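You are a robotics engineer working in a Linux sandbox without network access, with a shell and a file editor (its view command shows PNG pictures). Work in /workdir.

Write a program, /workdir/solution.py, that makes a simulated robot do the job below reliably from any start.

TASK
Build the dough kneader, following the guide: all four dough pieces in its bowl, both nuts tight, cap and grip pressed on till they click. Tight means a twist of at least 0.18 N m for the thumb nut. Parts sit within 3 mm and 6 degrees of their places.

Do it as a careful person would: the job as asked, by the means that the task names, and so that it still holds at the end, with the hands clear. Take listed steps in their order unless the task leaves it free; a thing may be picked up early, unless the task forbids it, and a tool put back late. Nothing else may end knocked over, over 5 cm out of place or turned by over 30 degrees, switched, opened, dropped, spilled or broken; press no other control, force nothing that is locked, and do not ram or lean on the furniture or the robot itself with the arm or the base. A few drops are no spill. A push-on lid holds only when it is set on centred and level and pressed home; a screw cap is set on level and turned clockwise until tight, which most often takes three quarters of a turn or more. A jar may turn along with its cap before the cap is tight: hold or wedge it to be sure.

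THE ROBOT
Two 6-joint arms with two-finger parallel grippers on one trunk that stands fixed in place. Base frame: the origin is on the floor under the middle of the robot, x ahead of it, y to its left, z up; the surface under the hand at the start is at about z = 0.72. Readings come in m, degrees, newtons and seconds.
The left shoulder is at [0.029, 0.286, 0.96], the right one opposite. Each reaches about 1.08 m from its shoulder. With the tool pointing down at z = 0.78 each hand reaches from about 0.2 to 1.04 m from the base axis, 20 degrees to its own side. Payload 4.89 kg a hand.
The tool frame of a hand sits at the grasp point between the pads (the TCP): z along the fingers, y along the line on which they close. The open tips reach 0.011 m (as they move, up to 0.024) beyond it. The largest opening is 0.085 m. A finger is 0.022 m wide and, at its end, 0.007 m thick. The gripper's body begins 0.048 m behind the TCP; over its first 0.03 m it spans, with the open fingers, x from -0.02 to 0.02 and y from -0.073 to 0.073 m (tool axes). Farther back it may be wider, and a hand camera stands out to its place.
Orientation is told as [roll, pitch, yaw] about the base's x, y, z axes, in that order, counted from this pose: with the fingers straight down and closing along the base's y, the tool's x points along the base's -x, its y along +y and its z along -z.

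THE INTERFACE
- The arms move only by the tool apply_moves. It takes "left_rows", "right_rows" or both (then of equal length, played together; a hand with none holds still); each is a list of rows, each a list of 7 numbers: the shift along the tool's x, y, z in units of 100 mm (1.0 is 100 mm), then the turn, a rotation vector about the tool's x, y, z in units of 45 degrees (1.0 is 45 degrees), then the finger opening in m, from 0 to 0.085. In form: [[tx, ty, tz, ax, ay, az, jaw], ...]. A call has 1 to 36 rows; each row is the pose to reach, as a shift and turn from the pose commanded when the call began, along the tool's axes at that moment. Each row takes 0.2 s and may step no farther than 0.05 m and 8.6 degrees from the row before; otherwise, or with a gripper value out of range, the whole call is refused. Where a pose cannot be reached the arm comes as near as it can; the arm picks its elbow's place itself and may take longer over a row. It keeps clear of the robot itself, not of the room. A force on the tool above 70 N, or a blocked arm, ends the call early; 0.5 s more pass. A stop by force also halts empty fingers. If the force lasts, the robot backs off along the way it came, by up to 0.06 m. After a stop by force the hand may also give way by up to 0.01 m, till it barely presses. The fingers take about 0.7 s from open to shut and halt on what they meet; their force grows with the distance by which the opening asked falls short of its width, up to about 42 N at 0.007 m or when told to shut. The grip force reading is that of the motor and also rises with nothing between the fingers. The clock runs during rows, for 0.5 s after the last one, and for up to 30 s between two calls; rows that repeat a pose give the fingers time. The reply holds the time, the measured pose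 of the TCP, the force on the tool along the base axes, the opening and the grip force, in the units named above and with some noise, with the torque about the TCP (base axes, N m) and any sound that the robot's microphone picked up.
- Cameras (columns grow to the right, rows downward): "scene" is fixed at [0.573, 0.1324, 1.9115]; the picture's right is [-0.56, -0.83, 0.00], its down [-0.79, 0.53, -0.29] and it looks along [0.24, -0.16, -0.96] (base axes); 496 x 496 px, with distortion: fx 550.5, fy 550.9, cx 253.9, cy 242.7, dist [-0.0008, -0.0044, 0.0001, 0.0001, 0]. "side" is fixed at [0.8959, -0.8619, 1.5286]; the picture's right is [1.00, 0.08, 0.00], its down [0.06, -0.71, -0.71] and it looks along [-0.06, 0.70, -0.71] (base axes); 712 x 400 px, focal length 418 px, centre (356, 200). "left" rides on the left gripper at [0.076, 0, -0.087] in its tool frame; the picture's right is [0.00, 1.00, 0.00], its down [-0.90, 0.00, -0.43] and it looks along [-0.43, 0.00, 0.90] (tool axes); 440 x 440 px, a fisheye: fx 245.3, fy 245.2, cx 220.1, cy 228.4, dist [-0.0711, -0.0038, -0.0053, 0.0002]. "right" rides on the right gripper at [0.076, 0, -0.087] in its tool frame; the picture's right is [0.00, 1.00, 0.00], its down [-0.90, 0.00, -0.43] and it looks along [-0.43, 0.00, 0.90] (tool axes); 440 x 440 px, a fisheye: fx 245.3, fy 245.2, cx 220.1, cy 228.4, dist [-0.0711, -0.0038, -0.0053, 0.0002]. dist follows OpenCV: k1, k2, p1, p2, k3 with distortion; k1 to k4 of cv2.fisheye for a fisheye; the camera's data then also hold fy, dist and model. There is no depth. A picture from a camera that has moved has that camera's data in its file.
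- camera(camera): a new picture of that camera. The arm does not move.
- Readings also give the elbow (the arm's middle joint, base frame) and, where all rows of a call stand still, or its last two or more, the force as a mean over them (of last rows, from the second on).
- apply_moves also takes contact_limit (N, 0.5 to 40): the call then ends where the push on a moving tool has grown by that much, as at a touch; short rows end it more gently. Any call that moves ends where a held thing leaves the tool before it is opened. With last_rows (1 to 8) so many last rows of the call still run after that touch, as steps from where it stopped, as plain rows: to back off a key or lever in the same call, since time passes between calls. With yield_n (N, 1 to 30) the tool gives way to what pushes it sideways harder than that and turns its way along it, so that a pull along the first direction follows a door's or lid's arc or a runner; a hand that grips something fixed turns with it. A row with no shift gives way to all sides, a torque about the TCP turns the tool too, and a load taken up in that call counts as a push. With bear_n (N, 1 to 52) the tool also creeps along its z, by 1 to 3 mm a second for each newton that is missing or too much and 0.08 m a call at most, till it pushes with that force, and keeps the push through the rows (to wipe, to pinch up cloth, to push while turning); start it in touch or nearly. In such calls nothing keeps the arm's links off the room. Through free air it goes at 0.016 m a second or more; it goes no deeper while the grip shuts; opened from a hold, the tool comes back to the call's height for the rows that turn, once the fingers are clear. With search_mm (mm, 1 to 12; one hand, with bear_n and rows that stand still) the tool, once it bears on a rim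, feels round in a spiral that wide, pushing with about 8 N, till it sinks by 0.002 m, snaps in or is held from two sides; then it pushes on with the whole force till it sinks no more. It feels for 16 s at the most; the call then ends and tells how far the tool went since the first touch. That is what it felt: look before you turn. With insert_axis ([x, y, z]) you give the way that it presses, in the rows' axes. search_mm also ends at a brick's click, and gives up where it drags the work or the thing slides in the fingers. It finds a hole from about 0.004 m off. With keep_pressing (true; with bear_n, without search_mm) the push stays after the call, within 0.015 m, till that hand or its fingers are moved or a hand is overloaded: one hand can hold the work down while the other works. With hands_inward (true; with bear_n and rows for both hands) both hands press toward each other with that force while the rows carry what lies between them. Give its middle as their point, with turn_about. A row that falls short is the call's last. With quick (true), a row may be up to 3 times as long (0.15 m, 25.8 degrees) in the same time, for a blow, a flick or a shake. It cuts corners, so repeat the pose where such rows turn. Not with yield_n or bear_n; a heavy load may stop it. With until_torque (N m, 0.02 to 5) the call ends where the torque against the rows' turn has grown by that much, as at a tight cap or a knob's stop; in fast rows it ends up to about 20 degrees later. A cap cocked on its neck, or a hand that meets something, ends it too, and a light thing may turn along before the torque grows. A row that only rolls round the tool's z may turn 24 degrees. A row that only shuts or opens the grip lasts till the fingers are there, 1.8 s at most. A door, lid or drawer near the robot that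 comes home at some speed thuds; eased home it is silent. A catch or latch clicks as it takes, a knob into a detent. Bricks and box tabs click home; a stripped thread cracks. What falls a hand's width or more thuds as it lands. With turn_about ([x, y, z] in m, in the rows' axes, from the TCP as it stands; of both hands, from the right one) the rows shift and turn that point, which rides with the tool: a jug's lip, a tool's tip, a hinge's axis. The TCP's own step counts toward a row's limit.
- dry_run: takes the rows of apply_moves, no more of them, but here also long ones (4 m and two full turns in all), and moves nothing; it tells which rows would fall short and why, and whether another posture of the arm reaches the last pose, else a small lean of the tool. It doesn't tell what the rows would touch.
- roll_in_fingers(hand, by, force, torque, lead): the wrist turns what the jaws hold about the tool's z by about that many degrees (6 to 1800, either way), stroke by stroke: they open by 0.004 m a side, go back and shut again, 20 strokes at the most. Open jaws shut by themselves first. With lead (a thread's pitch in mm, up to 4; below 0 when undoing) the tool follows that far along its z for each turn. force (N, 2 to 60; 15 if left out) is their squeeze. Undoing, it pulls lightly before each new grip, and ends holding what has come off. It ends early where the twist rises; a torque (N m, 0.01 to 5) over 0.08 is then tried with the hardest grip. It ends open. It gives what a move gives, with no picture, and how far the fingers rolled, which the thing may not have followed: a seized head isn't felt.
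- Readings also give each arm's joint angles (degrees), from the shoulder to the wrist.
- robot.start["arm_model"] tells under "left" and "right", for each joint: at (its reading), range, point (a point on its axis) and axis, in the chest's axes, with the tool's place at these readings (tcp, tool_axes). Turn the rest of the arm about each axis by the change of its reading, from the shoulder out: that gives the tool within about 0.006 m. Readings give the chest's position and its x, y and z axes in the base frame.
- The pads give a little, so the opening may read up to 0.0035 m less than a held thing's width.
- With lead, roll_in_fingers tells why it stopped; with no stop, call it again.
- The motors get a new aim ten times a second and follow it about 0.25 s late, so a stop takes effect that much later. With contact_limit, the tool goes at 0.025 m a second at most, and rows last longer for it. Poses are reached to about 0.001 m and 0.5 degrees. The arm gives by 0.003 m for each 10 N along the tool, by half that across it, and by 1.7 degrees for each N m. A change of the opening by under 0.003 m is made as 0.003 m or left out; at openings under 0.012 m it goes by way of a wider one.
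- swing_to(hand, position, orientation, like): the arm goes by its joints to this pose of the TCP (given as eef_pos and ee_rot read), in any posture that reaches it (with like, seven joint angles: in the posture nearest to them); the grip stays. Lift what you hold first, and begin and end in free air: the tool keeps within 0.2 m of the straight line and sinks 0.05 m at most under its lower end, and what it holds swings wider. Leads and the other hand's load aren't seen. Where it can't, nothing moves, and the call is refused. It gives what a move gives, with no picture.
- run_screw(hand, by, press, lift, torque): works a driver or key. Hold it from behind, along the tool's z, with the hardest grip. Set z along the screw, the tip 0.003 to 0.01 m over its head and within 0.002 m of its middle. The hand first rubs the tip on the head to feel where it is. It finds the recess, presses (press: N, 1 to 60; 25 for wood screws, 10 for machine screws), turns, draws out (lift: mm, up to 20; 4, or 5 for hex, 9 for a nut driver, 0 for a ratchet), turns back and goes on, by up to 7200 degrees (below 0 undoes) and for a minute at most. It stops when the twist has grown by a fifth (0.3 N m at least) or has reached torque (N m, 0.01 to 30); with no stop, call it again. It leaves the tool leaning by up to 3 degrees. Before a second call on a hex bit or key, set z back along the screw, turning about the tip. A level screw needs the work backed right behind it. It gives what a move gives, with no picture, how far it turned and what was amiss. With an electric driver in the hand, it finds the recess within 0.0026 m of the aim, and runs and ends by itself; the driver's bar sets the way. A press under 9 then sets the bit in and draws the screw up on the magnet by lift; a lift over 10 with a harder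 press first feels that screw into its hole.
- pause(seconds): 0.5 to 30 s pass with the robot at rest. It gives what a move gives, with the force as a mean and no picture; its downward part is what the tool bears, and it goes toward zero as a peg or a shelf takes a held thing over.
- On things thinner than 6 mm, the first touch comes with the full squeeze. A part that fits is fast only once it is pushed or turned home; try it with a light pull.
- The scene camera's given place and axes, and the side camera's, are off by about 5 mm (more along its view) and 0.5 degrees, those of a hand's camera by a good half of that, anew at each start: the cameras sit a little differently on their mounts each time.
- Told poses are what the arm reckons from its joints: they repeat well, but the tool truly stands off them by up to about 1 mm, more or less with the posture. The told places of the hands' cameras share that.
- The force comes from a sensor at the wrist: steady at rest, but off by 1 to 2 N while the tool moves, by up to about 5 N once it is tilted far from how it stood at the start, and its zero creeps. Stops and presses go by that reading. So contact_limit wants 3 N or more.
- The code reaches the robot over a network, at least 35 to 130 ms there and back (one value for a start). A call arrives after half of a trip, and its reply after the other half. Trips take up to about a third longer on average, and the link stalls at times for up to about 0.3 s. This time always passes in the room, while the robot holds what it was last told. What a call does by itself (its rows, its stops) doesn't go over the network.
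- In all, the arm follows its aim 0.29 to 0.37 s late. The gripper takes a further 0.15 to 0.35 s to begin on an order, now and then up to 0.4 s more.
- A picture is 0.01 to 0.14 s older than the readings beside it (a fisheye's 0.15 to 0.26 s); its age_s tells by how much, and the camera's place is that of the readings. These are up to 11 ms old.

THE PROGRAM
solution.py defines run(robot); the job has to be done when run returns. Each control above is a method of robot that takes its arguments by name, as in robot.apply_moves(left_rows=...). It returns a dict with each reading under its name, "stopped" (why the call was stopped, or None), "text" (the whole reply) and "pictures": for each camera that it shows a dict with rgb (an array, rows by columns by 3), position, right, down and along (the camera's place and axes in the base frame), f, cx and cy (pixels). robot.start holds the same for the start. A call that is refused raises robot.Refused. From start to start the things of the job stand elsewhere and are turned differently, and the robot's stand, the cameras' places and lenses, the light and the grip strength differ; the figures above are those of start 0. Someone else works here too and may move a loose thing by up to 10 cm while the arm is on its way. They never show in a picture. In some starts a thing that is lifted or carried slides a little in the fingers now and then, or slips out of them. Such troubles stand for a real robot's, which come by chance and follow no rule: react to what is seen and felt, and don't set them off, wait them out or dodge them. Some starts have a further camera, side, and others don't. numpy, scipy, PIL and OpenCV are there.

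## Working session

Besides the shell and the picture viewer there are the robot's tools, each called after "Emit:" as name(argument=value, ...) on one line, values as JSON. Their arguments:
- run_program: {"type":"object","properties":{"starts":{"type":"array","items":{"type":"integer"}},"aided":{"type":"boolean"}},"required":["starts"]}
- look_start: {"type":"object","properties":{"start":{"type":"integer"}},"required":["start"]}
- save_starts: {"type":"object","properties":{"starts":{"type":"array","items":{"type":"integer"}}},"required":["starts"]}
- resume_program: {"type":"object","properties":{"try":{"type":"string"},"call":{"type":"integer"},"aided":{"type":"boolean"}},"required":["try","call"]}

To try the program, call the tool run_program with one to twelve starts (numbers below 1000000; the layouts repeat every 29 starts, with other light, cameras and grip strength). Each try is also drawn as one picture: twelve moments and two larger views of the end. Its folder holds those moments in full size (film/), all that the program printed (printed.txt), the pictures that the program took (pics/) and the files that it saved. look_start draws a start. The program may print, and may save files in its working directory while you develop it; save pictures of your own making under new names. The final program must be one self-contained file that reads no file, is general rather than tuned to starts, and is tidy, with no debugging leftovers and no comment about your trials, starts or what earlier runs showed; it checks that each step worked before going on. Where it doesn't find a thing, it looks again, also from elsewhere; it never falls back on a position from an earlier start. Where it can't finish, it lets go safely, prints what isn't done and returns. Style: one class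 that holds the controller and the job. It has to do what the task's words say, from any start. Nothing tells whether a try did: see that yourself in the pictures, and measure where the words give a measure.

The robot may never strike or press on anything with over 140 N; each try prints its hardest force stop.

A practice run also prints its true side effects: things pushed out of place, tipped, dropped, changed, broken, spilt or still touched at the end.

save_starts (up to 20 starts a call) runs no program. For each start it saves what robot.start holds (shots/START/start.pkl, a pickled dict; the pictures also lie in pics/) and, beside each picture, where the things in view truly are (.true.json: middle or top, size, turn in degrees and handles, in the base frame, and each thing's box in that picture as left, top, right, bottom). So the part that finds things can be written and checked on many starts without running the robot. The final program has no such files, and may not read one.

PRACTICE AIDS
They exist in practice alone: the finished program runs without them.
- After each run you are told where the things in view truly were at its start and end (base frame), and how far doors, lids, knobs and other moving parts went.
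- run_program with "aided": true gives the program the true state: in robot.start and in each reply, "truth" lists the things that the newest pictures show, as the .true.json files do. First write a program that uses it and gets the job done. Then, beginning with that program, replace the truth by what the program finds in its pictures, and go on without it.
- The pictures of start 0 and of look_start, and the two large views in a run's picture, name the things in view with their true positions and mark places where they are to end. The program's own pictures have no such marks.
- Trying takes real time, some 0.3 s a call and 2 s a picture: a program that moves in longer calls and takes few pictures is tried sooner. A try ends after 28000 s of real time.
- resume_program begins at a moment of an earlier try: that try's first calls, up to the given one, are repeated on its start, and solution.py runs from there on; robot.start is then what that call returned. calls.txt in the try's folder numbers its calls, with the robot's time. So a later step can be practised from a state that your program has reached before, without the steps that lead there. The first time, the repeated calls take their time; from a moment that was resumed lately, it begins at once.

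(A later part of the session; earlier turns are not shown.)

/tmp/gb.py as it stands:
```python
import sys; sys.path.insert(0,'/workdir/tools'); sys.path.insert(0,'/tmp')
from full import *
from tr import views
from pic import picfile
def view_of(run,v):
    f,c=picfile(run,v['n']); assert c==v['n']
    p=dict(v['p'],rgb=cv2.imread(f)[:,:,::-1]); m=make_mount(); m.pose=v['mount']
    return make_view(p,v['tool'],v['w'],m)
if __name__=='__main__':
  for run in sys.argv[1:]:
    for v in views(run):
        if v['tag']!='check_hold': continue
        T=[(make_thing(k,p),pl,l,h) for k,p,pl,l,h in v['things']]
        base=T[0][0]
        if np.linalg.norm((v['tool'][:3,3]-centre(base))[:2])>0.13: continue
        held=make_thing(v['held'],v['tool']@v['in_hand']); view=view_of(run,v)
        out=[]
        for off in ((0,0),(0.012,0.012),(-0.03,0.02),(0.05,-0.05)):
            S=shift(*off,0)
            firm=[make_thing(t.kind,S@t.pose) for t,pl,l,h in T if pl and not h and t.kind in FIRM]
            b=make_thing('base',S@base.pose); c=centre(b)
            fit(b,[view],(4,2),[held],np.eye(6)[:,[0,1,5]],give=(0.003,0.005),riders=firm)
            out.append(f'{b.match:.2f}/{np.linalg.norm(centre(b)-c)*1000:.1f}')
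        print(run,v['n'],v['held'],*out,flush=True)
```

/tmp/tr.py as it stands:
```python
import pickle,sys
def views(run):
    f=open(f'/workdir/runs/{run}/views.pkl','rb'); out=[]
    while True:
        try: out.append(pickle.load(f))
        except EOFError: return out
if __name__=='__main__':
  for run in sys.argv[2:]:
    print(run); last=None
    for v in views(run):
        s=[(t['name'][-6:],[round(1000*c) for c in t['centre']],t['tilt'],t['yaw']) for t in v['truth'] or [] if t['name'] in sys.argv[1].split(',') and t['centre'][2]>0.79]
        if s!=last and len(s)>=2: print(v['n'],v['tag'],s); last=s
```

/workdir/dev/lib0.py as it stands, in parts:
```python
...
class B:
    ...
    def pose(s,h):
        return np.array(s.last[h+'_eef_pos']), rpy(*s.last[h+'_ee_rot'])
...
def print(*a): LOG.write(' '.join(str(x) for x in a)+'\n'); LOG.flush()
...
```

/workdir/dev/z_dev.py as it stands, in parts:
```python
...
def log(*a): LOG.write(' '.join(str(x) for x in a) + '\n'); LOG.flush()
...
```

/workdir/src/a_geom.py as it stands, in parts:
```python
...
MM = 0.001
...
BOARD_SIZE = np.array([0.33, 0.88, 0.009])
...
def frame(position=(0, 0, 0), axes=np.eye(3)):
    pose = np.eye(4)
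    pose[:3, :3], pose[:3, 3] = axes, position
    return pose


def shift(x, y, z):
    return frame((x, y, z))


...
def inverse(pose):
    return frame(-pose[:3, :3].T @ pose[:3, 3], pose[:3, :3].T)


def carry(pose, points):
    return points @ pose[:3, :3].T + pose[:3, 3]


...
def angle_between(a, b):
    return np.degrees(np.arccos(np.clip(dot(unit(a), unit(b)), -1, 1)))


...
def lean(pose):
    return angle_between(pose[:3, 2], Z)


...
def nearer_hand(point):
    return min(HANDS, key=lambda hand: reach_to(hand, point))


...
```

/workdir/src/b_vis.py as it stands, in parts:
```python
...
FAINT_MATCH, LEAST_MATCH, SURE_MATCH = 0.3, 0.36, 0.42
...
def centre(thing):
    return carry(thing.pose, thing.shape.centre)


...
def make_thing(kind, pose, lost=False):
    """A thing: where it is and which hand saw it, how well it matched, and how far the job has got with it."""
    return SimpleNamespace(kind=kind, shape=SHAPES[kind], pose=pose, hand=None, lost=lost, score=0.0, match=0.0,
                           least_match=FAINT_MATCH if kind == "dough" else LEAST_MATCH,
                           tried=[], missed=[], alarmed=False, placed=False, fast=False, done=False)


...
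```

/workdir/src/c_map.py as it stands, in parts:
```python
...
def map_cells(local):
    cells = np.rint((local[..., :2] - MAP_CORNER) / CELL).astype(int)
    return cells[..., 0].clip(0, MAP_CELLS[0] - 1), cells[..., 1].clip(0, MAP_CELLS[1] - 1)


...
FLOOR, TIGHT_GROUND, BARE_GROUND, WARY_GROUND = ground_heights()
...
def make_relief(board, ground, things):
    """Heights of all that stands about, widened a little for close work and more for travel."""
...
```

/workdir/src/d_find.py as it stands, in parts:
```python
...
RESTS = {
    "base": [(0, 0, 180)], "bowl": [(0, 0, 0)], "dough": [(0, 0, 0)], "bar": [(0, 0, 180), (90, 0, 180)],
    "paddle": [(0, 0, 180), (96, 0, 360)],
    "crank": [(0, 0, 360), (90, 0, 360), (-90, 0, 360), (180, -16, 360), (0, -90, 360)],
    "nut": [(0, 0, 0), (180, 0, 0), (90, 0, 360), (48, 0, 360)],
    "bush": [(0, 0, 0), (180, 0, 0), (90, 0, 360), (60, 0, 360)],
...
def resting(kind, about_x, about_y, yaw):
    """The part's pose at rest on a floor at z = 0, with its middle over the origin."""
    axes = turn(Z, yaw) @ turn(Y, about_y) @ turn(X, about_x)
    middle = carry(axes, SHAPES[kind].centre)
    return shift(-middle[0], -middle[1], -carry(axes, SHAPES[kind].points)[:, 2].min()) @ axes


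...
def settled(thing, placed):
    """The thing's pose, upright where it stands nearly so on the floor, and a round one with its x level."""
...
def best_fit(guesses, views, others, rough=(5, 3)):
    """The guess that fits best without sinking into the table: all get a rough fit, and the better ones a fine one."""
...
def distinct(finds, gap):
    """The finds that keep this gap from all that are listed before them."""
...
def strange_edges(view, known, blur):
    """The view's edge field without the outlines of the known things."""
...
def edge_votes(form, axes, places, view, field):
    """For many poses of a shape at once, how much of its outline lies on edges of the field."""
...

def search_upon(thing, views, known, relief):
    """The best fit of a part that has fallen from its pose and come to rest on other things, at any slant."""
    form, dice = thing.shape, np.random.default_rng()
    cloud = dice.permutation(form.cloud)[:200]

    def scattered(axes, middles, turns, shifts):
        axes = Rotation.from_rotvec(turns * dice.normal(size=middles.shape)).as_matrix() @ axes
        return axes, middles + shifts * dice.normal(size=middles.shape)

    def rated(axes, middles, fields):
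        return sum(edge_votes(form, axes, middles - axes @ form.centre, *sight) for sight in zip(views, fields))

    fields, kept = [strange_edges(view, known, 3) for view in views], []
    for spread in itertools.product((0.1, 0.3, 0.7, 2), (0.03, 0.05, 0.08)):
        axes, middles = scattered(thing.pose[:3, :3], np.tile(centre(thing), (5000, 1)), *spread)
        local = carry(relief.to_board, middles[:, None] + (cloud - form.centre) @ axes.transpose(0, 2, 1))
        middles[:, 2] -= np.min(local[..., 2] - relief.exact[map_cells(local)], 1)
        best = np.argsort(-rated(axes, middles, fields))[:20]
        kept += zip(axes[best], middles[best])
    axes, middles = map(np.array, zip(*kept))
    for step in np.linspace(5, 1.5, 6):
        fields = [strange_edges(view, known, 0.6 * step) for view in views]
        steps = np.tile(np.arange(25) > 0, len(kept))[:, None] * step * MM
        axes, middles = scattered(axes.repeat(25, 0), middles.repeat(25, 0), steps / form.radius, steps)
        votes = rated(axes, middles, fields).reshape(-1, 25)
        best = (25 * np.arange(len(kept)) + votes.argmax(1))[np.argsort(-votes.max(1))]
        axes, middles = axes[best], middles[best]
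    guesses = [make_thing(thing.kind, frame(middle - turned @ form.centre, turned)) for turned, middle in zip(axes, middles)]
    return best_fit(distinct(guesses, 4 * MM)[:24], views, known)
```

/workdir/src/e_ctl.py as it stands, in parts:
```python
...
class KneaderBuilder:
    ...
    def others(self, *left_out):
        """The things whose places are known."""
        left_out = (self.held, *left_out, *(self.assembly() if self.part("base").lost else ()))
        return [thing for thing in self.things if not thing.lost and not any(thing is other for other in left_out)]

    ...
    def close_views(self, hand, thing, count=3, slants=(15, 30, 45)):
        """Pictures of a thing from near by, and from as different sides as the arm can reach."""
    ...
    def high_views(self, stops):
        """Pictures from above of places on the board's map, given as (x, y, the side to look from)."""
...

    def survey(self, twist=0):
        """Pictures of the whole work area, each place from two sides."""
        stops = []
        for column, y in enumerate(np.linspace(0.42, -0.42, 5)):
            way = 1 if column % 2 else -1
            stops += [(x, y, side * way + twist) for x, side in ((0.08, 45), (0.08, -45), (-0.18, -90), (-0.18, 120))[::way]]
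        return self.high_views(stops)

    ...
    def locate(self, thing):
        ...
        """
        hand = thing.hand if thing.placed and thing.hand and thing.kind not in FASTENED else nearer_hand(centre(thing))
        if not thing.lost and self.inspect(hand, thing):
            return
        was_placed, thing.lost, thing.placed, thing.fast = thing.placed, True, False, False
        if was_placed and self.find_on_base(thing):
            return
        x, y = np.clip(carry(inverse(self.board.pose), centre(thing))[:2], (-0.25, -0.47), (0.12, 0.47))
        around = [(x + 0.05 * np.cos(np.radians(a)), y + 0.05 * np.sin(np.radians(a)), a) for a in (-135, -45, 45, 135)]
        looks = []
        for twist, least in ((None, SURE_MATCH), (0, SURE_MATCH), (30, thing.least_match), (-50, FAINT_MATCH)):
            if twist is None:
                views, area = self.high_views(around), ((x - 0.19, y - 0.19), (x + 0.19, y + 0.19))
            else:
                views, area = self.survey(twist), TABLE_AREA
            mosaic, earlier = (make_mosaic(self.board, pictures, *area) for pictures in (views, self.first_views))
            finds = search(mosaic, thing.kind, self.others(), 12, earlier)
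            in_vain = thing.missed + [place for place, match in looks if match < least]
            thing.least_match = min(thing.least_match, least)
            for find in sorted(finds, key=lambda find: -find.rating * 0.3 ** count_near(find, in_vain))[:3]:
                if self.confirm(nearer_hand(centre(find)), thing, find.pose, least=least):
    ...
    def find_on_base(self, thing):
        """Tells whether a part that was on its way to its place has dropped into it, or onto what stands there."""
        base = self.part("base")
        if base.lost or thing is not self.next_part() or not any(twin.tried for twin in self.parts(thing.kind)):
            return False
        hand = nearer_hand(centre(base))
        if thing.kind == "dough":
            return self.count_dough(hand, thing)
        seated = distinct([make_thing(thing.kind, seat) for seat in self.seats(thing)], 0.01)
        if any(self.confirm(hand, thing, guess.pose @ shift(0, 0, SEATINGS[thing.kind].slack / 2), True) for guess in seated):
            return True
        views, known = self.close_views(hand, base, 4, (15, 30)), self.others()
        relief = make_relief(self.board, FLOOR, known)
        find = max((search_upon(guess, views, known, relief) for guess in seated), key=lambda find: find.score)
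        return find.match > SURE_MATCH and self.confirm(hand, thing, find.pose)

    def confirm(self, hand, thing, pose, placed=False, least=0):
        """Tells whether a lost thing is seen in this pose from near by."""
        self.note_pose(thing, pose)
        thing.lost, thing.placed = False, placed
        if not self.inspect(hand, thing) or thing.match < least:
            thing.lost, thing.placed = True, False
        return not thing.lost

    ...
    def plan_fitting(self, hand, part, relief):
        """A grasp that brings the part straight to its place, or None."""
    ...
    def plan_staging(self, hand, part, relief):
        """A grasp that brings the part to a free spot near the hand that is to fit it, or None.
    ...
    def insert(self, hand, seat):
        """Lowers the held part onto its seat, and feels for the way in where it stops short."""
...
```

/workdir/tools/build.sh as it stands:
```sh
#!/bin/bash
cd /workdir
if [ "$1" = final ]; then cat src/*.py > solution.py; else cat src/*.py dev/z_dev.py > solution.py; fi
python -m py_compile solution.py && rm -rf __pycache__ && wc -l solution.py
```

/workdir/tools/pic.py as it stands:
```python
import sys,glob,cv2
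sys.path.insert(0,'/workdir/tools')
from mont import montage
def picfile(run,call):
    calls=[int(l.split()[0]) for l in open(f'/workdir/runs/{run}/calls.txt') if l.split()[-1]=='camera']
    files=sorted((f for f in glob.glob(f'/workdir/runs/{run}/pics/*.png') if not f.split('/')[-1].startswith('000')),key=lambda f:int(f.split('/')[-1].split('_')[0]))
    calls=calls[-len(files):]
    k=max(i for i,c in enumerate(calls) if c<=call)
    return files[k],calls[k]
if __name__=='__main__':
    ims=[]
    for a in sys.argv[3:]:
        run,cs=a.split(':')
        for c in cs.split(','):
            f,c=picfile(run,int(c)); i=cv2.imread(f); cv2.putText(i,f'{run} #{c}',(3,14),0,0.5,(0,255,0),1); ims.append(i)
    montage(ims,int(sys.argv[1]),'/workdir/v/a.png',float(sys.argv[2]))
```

View /workdir/v/a.png

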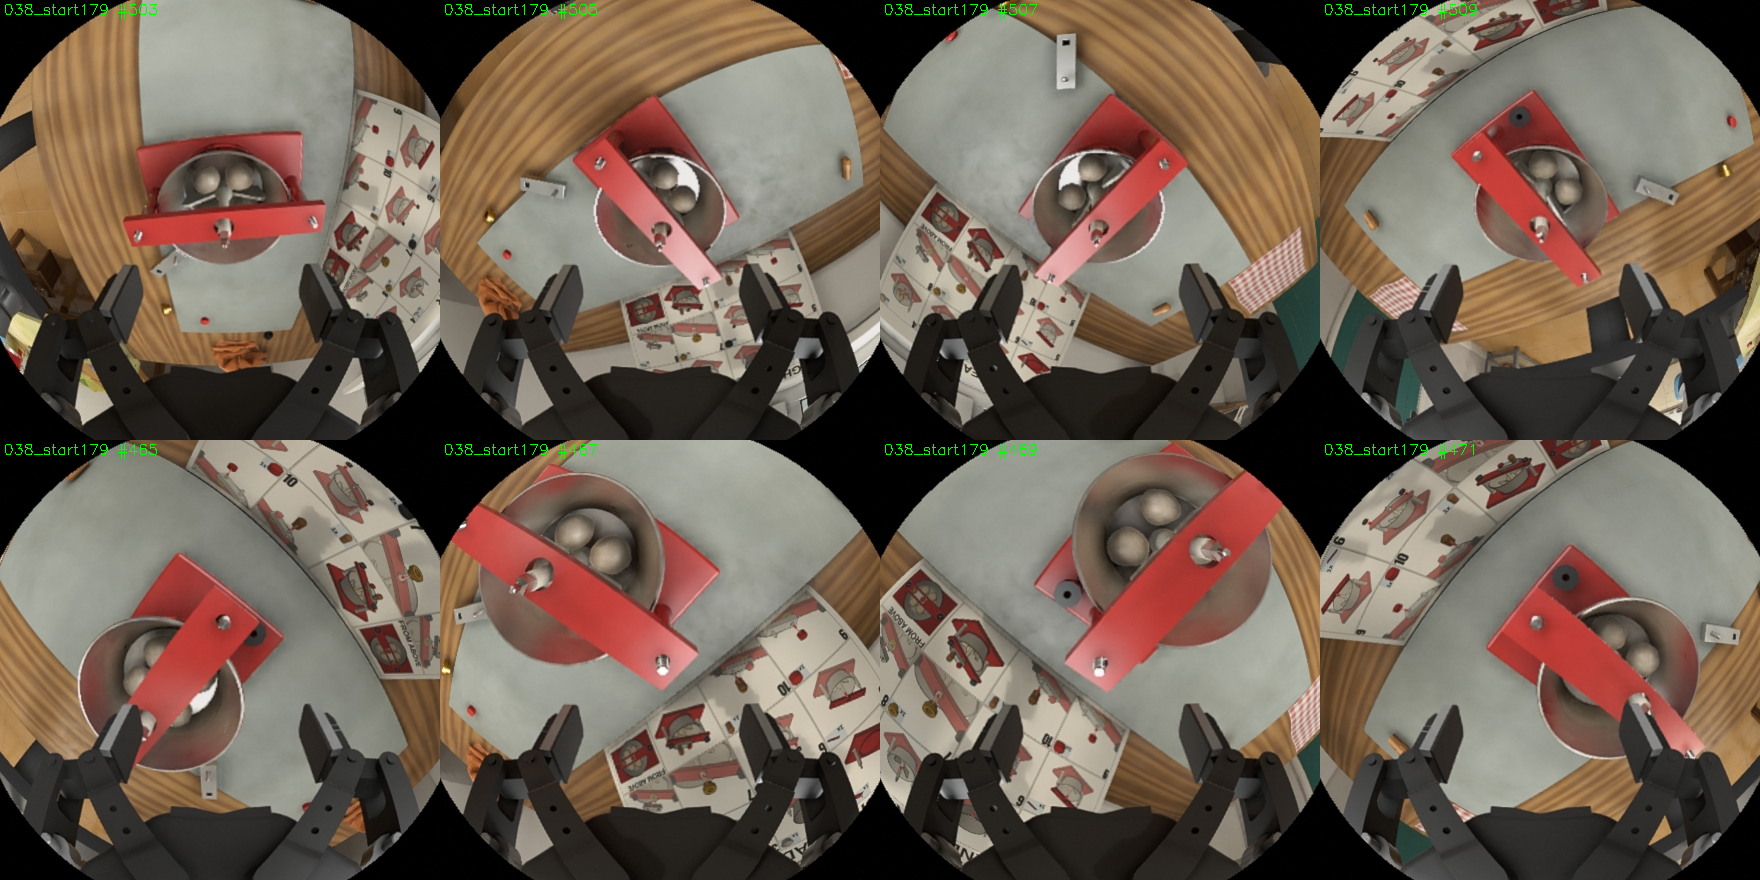

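```bash
cd /workdir && cat > /tmp/u2.py <<'E'
import sys; sys.path.insert(0,'/tmp')
from gb import *
for arg in sys.argv[1:]:
    run,ns,kind,reps=arg.split(':'); ns=[int(n) for n in ns.split(',')]
    V=[v for v in views(run) if v['n'] in ns]
    T=[(make_thing(k,p),pl,l) for k,p,pl,l,h in V[-1]['things']]
    part=[t for t,pl,l in T if t.kind==kind and l][0]
    known=[t for t,pl,l in T if not l]
    vs=[view_of(run,v) for v in V]; board=make_thing('board',V[-1]['board'])
    relief=make_relief(board,FLOOR,known)
    for seed in range(int(reps)):
        t0=time.time()
        seen=search_upon(part,vs,known,relief)
        tr=min((x for v in V for x in v['truth'] if kind in x['name']),key=lambda x:np.linalg.norm(x['centre']-centre(seen)),default=dict(centre=np.zeros(3),tilt=0))
        print(run,len(V),kind,f'match {seen.match:.2f} score {seen.score:.0f} lean {lean(seen.pose):.0f}',(centre(seen)*1000).round(),((centre(seen)-tr['centre'])*1000).round(1),tr['tilt'],f'{time.time()-t0:.1f}s',flush=True)
E
export OMP_NUM_THREADS=1; python /tmp/u2.py 038_start179:503,505,507,509:nut:3 > /tmp/r0.txt & python /tmp/u2.py 038_start179:465,467,469,471,503,505,507,509:nut:3; wait; cat /tmp/r0.txt
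```

```text
038_start179 8 nut match 0.43 score 132 lean 9 [ 888. -153.  758.] [-0.2  0.6 -0.1] 0 26.3s
038_start179 8 nut match 0.44 score 137 lean 4 [ 887. -154.  758.] [-1.4  0.5 -0.3] 0 25.3s
038_start179 8 nut match 0.38 score 101 lean 48 [1007. -218.  740.] [119.  -63.8 -18.3] 0 24.9s
038_start179 4 nut match 0.37 score 45 lean 54 [1018. -193.  739.] [130.5 -39.2 -18.6] 0 13.6s
038_start179 4 nut match 0.37 score 43 lean 54 [1018. -196.  738.] [130.4 -41.7 -19.8] 0 13.2s
038_start179 4 nut match 0.38 score 48 lean 51 [1018. -192.  741.] [130.1 -37.7 -17.3] 0 13.6s
```

```bash
cd /workdir && python - <<'E'
p='src/d_find.py'; s=open(p).read()
old='''        middles[:, 2] -= np.min(local[..., 2] - relief.exact[map_cells(local)], 1)
        best = np.argsort(-rated(axes, middles, fields))[:20]
'''
new='''        below = relief.exact[map_cells(local)]
        middles[:, 2] -= np.min(local[..., 2] - below, 1)
        best = np.argsort(-rated(axes, middles, fields) * (below.max(1) > BOARD_SIZE[2] + MM))[:20]
'''
assert old in s
open(p,'w').write(s.replace(old,new))
E
export OMP_NUM_THREADS=1; python /tmp/u2.py 038_start179:503,505,507,509:nut:3 038_start179:465,467,469,471:nut:3 > /tmp/r0.txt & python /tmp/u2.py 038_start179:465,467,469,471,503,505:nut:4; wait; cat /tmp/r0.txt; python - <<'E'
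import sys; sys.path.insert(0,'/tmp')
from tr import views
for r in ('175','179','181'):
    L=open(f'/workdir/runs/037_start{r}/log.txt').read().split('\n')
    for i,l in enumerate(L):
        if 'upon' in l and 'upon' not in L[i-1]: print(r,[x.strip() for x in L[i-14:i+1] if 'till' in x or 'upon' in x])
E
```

```text
038_start179 6 nut match 0.47 score 113 lean 12 [ 888. -152.  759.] [0.1 1.8 0.8] 0 19.8s
038_start179 6 nut match 0.48 score 116 lean 11 [ 888. -152.  759.] [0.1 1.7 0.7] 0 19.8s
038_start179 6 nut match 0.46 score 111 lean 7 [ 887. -154.  758.] [-1.5  0.1 -0.3] 0 20.0s
038_start179 6 nut match 0.46 score 111 lean 7 [ 887. -154.  758.] [-1.4  0.2 -0.3] 0 19.6s
038_start179 4 nut match 0.41 score 25 lean 10 [ 810. -144.  774.] [-78.4  10.2  16.3] 0 13.4s
038_start179 4 nut match 0.36 score 29 lean 15 [ 888. -154.  774.] [-0.5 -0.2 16.1] 0 13.2s
038_start179 4 nut match 0.27 score 8 lean 172 [ 888. -155.  777.] [ 0.5 -1.  18.6] 0 13.1s
038_start179 4 nut match 0.49 score 117 lean 7 [ 887. -154.  758.] [-1.4  0.1 -0.3] 0 13.6s
038_start179 4 nut match 0.52 score 118 lean 4 [ 886. -153.  757.] [-2.1  1.1 -0.5] 0 13.6s
038_start179 4 nut match 0.52 score 118 lean 7 [ 886. -153.  757.] [-2.5  1.1 -0.6] 0 13.6s
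175 ['views till # 403', 'views till # 409', 'views till # 417', 'upon nut 0.65 206 [468.1 -640.5 865.9] lean 1']
179 ['views till # 348', 'views till # 354', 'views till # 360', 'views till # 366', 'views till # 374', 'upon bar 0.65 1213 [804.6 -175.1 835.0] lean 0']
181 ['high views till # 122', 'views till # 128', 'views till # 134', 'views till # 142', 'upon paddle 0.51 585 [808.5 -213.1 813.0] lean 47']
181 ['views till # 469', 'views till # 475', 'views till # 481', 'views till # 489', 'upon nut 0.37 48 [660.2 -129.2 766.9] lean 91']
181 ['views till # 560', 'views till # 566', 'views till # 572', 'views till # 580', 'upon nut 0.28 16 [669.4 -148.2 854.9] lean 95']
181 ['views till # 655', 'views till # 661', 'views till # 669', 'upon nut 0.31 26 [667.4 -140.8 842.6] lean 97']
```

```bash
cd /workdir && python - <<'E'
p='src/e_ctl.py'; s=open(p).read()
old='''        views, known = self.close_views(hand, base, 4, (15, 30)), self.others()
        relief = make_relief(self.board, FLOOR, known)
        find = max((search_upon(guess, views, known, relief) for guess in seated), key=lambda find: find.score)
        return find.match > SURE_MATCH and self.confirm(hand, thing, find.pose)
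'''
new='''        views, known = self.views_round(*carry(inverse(self.board.pose), centre(base))[:2], 6), self.others()
        relief = make_relief(self.board, FLOOR, known)
        find = max((search_upon(guess, views, known, relief) for guess in seated), key=lambda find: find.score)
        return find.match > FAINT_MATCH and self.confirm(hand, thing, find.pose, least=SURE_MATCH)
'''
assert old in s; s=s.replace(old,new)
old='''        around = [(x + 0.05 * np.cos(np.radians(a)), y + 0.05 * np.sin(np.radians(a)), a) for a in (-135, -45, 45, 135)]
'''
assert old in s; s=s.replace(old,'')
s=s.replace("self.high_views(around), ((x","self.views_round(x, y, 4), ((x")
old='''    def survey(self, twist=0):
'''
new='''    def views_round(self, x, y, count):
        """Pictures of a place on the board's map from all sides."""
        sides = (np.arange(count) + 0.5) * 360 / count - 180
        return self.high_views([(x + 0.05 * np.cos(np.radians(a)), y + 0.05 * np.sin(np.radians(a)), a) for a in sides])

    def survey(self, twist=0):
'''
s=s.replace(old,new)
open(p,'w').write(s)
E
cat /tmp/p3.py | head -40
```

```text
import sys; sys.path.insert(0,'/tmp')
from gb import *
cv2.setNumThreads(1)
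class R: start={}
def tl(t): return f'{angle_between(t[:3,2],-Z):.0f}'
run=sys.argv[1]; rng=np.random.default_rng(int(sys.argv[2])); V=views(run)
for kind in sys.argv[3].split(','):
    v=next(v for v in V if v['held']==kind)
    for ax,ay,per in RESTS[kind][1:]:
      for trial in range(int(sys.argv[4])):
        b=KneaderBuilder(R); b.board=make_thing('board',v['board']); b.things=[make_thing(k,p) for k,p,*_ in v['things']]
        for t,(k,p,pl,l,h) in zip(b.things,v['things']): t.placed=t.done=pl
        part=next(t for t,x in zip(b.things,v['things']) if x[4])
        rel=b.relief(part)
        while True:
            loc=np.array([rng.uniform(-0.3,0.14),rng.uniform(-0.5,0.1 if kind!='grip' else 0.5),0]); loc[2]=FLOOR[map_cells(loc)]
            part.pose=b.board.pose@frame(loc)@resting(kind,ax,ay,rng.uniform(0,360))
            fp=footprint(b.board,part)
            if (rel.near[fp]<0.0095).all() and np.ptp(FLOOR[fp])==0: break
        part.pose=settled(part,False)
        out=f'{kind} {ax},{ay} at {loc[:2].round(2)}:'
        for it in range(5):
            t0=time.time(); hand=nearer_hand(centre(part))
            for b.ground in (WARY_GROUND,BARE_GROUND):
                f=b.plan_fitting(hand,part,b.relief(part)); tr=f or b.plan_staging(hand,part,b.relief(part))
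                if tr: break
            if not tr: out+=f' NONE({hand},{time.time()-t0:.0f}s)'; break
            out+=f" [{hand[0]} FIT]" if f else f" [{hand[0]} w{tr.width*1000:.0f} {tl(part.pose@tr.grasp)}>{tl(tr.goal@tr.grasp)} ->{lean(tr.goal):.0f} {time.time()-t0:.0f}s]"
            part.pose=tr.goal
            if f: break
            fl=b.board.pose[2,3]+FLOOR[map_cells(carry(inverse(b.board.pose),centre(part)))]
            if lean(part.pose)<80: part.pose=aligned(part.pose,Z)
            part.pose=frame(flat(centre(part))+fl*Z)@lowered(part)
            part.pose=settled(part,False)
        print(out,flush=True)
```

```bash
cd /workdir && cat > /tmp/p4.py <<'E'
import sys; sys.path.insert(0,'/tmp')
from gb import *
cv2.setNumThreads(1)
class R: start={}
def tl(t): return f'{angle_between(t[:3,2],-Z):.0f}'
rng=np.random.default_rng(int(sys.argv[1]))
for run in sys.argv[2:]:
    v=next(v for v in views(run) if v['held']=='nut')
    for trial in range(6):
        b=KneaderBuilder(R); b.board=make_thing('board',v['board']); b.things=[make_thing(k,p) for k,p,*_ in v['things']]
        for t,(k,p,pl,l,h) in zip(b.things,v['things']): t.placed=t.done=pl
        part=next(t for t,x in zip(b.things,v['things']) if x[4]); base=b.part('base')
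        ax,ay,_=RESTS['nut'][rng.integers(4)]
        while True:
            x,y=rng.uniform(-0.115,0.115),rng.uniform(-0.07,0.07)
            if np.hypot(x,y)>0.084 and np.hypot(abs(x)-0.106,y)>0.024: break
        part.pose=base.pose@shift(x,y,0.018)@resting('nut',ax,ay,rng.uniform(0,360))
        if trial==0 and '179' in run: part.pose=frame([0.888,-0.154,0.749]); ax=0; x,y,_=carry(inverse(base.pose),centre(part))
        part.pose=settled(part,False)
        out=f'{run} {ax} at {x*1000:.0f},{y*1000:.0f}:'; t0=time.time(); hand=nearer_hand(centre(part))
        for b.ground in (WARY_GROUND,BARE_GROUND,TIGHT_GROUND):
            f=b.plan_fitting(hand,part,b.relief(part)); tr=f or b.plan_staging(hand,part,b.relief(part))
            if tr: break
        print(out,'NONE' if not tr else 'FIT' if f else f"w{tr.width*1000:.0f} {tl(part.pose@tr.grasp)}>{tl(tr.goal@tr.grasp)} ->{lean(tr.goal):.0f}",f'{time.time()-t0:.0f}s',flush=True)
E
export OMP_NUM_THREADS=1; timeout 560 python /tmp/p4.py 0 037_start179 036_start147 > /tmp/r0.txt & timeout 560 python /tmp/p4.py 1 037_start175 036_start149; wait; cat /tmp/r0.txt
```

```text
037_start175 180 at 104,-50: NONE 5s
037_start175 90 at -84,-14: NONE 4s
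037_start175 90 at 106,31: NONE 3s
037_start175 180 at -88,17: NONE 3s
037_start175 180 at 96,-64: w28 15>15 ->180 0s
037_start175 90 at -81,45: NONE 3s
036_start149 48 at -71,-59: NONE 4s
036_start149 48 at 83,53: NONE 3s
036_start149 90 at 107,-49: NONE 3s
036_start149 180 at 75,54: NONE 3s
036_start149 180 at 76,-61: NONE 4s
036_start149 0 at -114,-33: NONE 12s
037_start179 0 at 106,-44: NONE 10s
037_start179 90 at 73,-70: NONE 3s
037_start179 90 at -108,-53: w18 15>15 ->90 1s
037_start179 0 at 111,26: NONE 8s
037_start179 48 at 90,61: w28 22>45 ->0 0s
037_start179 90 at -96,47: NONE 2s
036_start147 180 at 87,-62: NONE 3s
036_start147 0 at -69,-57: NONE 13s
036_start147 48 at 114,63: w28 18>30 ->0 0s
036_start147 180 at -89,32: NONE 3s
036_start147 90 at -112,51: NONE 3s
036_start147 48 at 105,-49: NONE 3s
```

```bash
cd /workdir && python - <<'E'
p='src/d_find.py'; s=open(p).read()
a=s.index('def search_upon(')
s=s[:a]+'''def search_upon(thing, views, known, relief):
    """The best fit of a part that has fallen from its pose and come to rest on other things, at any slant.

    Random poses are dropped onto the relief, and those with the most votes climb toward more in ever smaller steps.
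    """
    form, dice = thing.shape, np.random.default_rng()
    cloud = dice.permutation(form.cloud)[:200] - form.centre

    def scattered(axes, middles, turns, shifts):
        axes = Rotation.from_rotvec(turns * dice.normal(size=middles.shape)).as_matrix() @ axes
        return axes, middles + shifts * dice.normal(size=middles.shape)

    def votes(axes, middles, fields):
        return sum(edge_votes(form, axes, middles - axes @ form.centre, *sight) for sight in zip(views, fields))

    fields, kept = [strange_edges(view, known, 3) for view in views], []
    for spread in itertools.product((0.1, 0.3, 0.7, 2), (0.03, 0.05, 0.08)):
        axes, middles = scattered(thing.pose[:3, :3], np.tile(centre(thing), (5000, 1)), *spread)
        local = carry(relief.to_board, middles[:, None] + cloud @ axes.transpose(0, 2, 1))
        below = relief.exact[map_cells(local)]
        middles[:, 2] -= np.min(local[..., 2] - below, 1)
        best = np.argsort(-votes(axes, middles, fields) * (below.max(1) > BOARD_SIZE[2] + MM))[:20]
        kept += zip(axes[best], middles[best])
    axes, middles = map(np.array, zip(*kept))
    for step in np.linspace(5, 1.5, 6):
        fields = [strange_edges(view, known, 0.6 * step) for view in views]
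        steps = np.tile(np.arange(25) > 0, len(kept))[:, None] * step * MM
        axes, middles = scattered(axes.repeat(25, 0), middles.repeat(25, 0), steps / form.radius, steps)
        tally = votes(axes, middles, fields).reshape(-1, 25)
        best = (25 * np.arange(len(kept)) + tally.argmax(1))[np.argsort(-tally.max(1))]
        axes, middles = axes[best], middles[best]
    guesses = [make_thing(thing.kind, frame(middle - turned @ form.centre, turned)) for turned, middle in zip(axes, middles)]
    return best_fit(distinct(guesses, 4 * MM)[:24], views, known)
'''
open(p,'w').write(s)
E
OMP_NUM_THREADS=1 python /tmp/u2.py 038_start179:465,467,469,471:nut:1 && tools/build.sh && tail -3 solution.py
```

```text
038_start179 4 nut match 0.48 score 117 lean 8 [ 887. -154.  758.] [-1.   0.1 -0.3] 0 12.3s
2207 solution.py
    except Exception:
        log(traceback.format_exc()); print(traceback.format_exc()[-600:])
    log(f"END call {b.n} t {b.readings['time_s']:.0f} cpu {time.process_time() - b.t0:.0f} pics {b.pics}")
```

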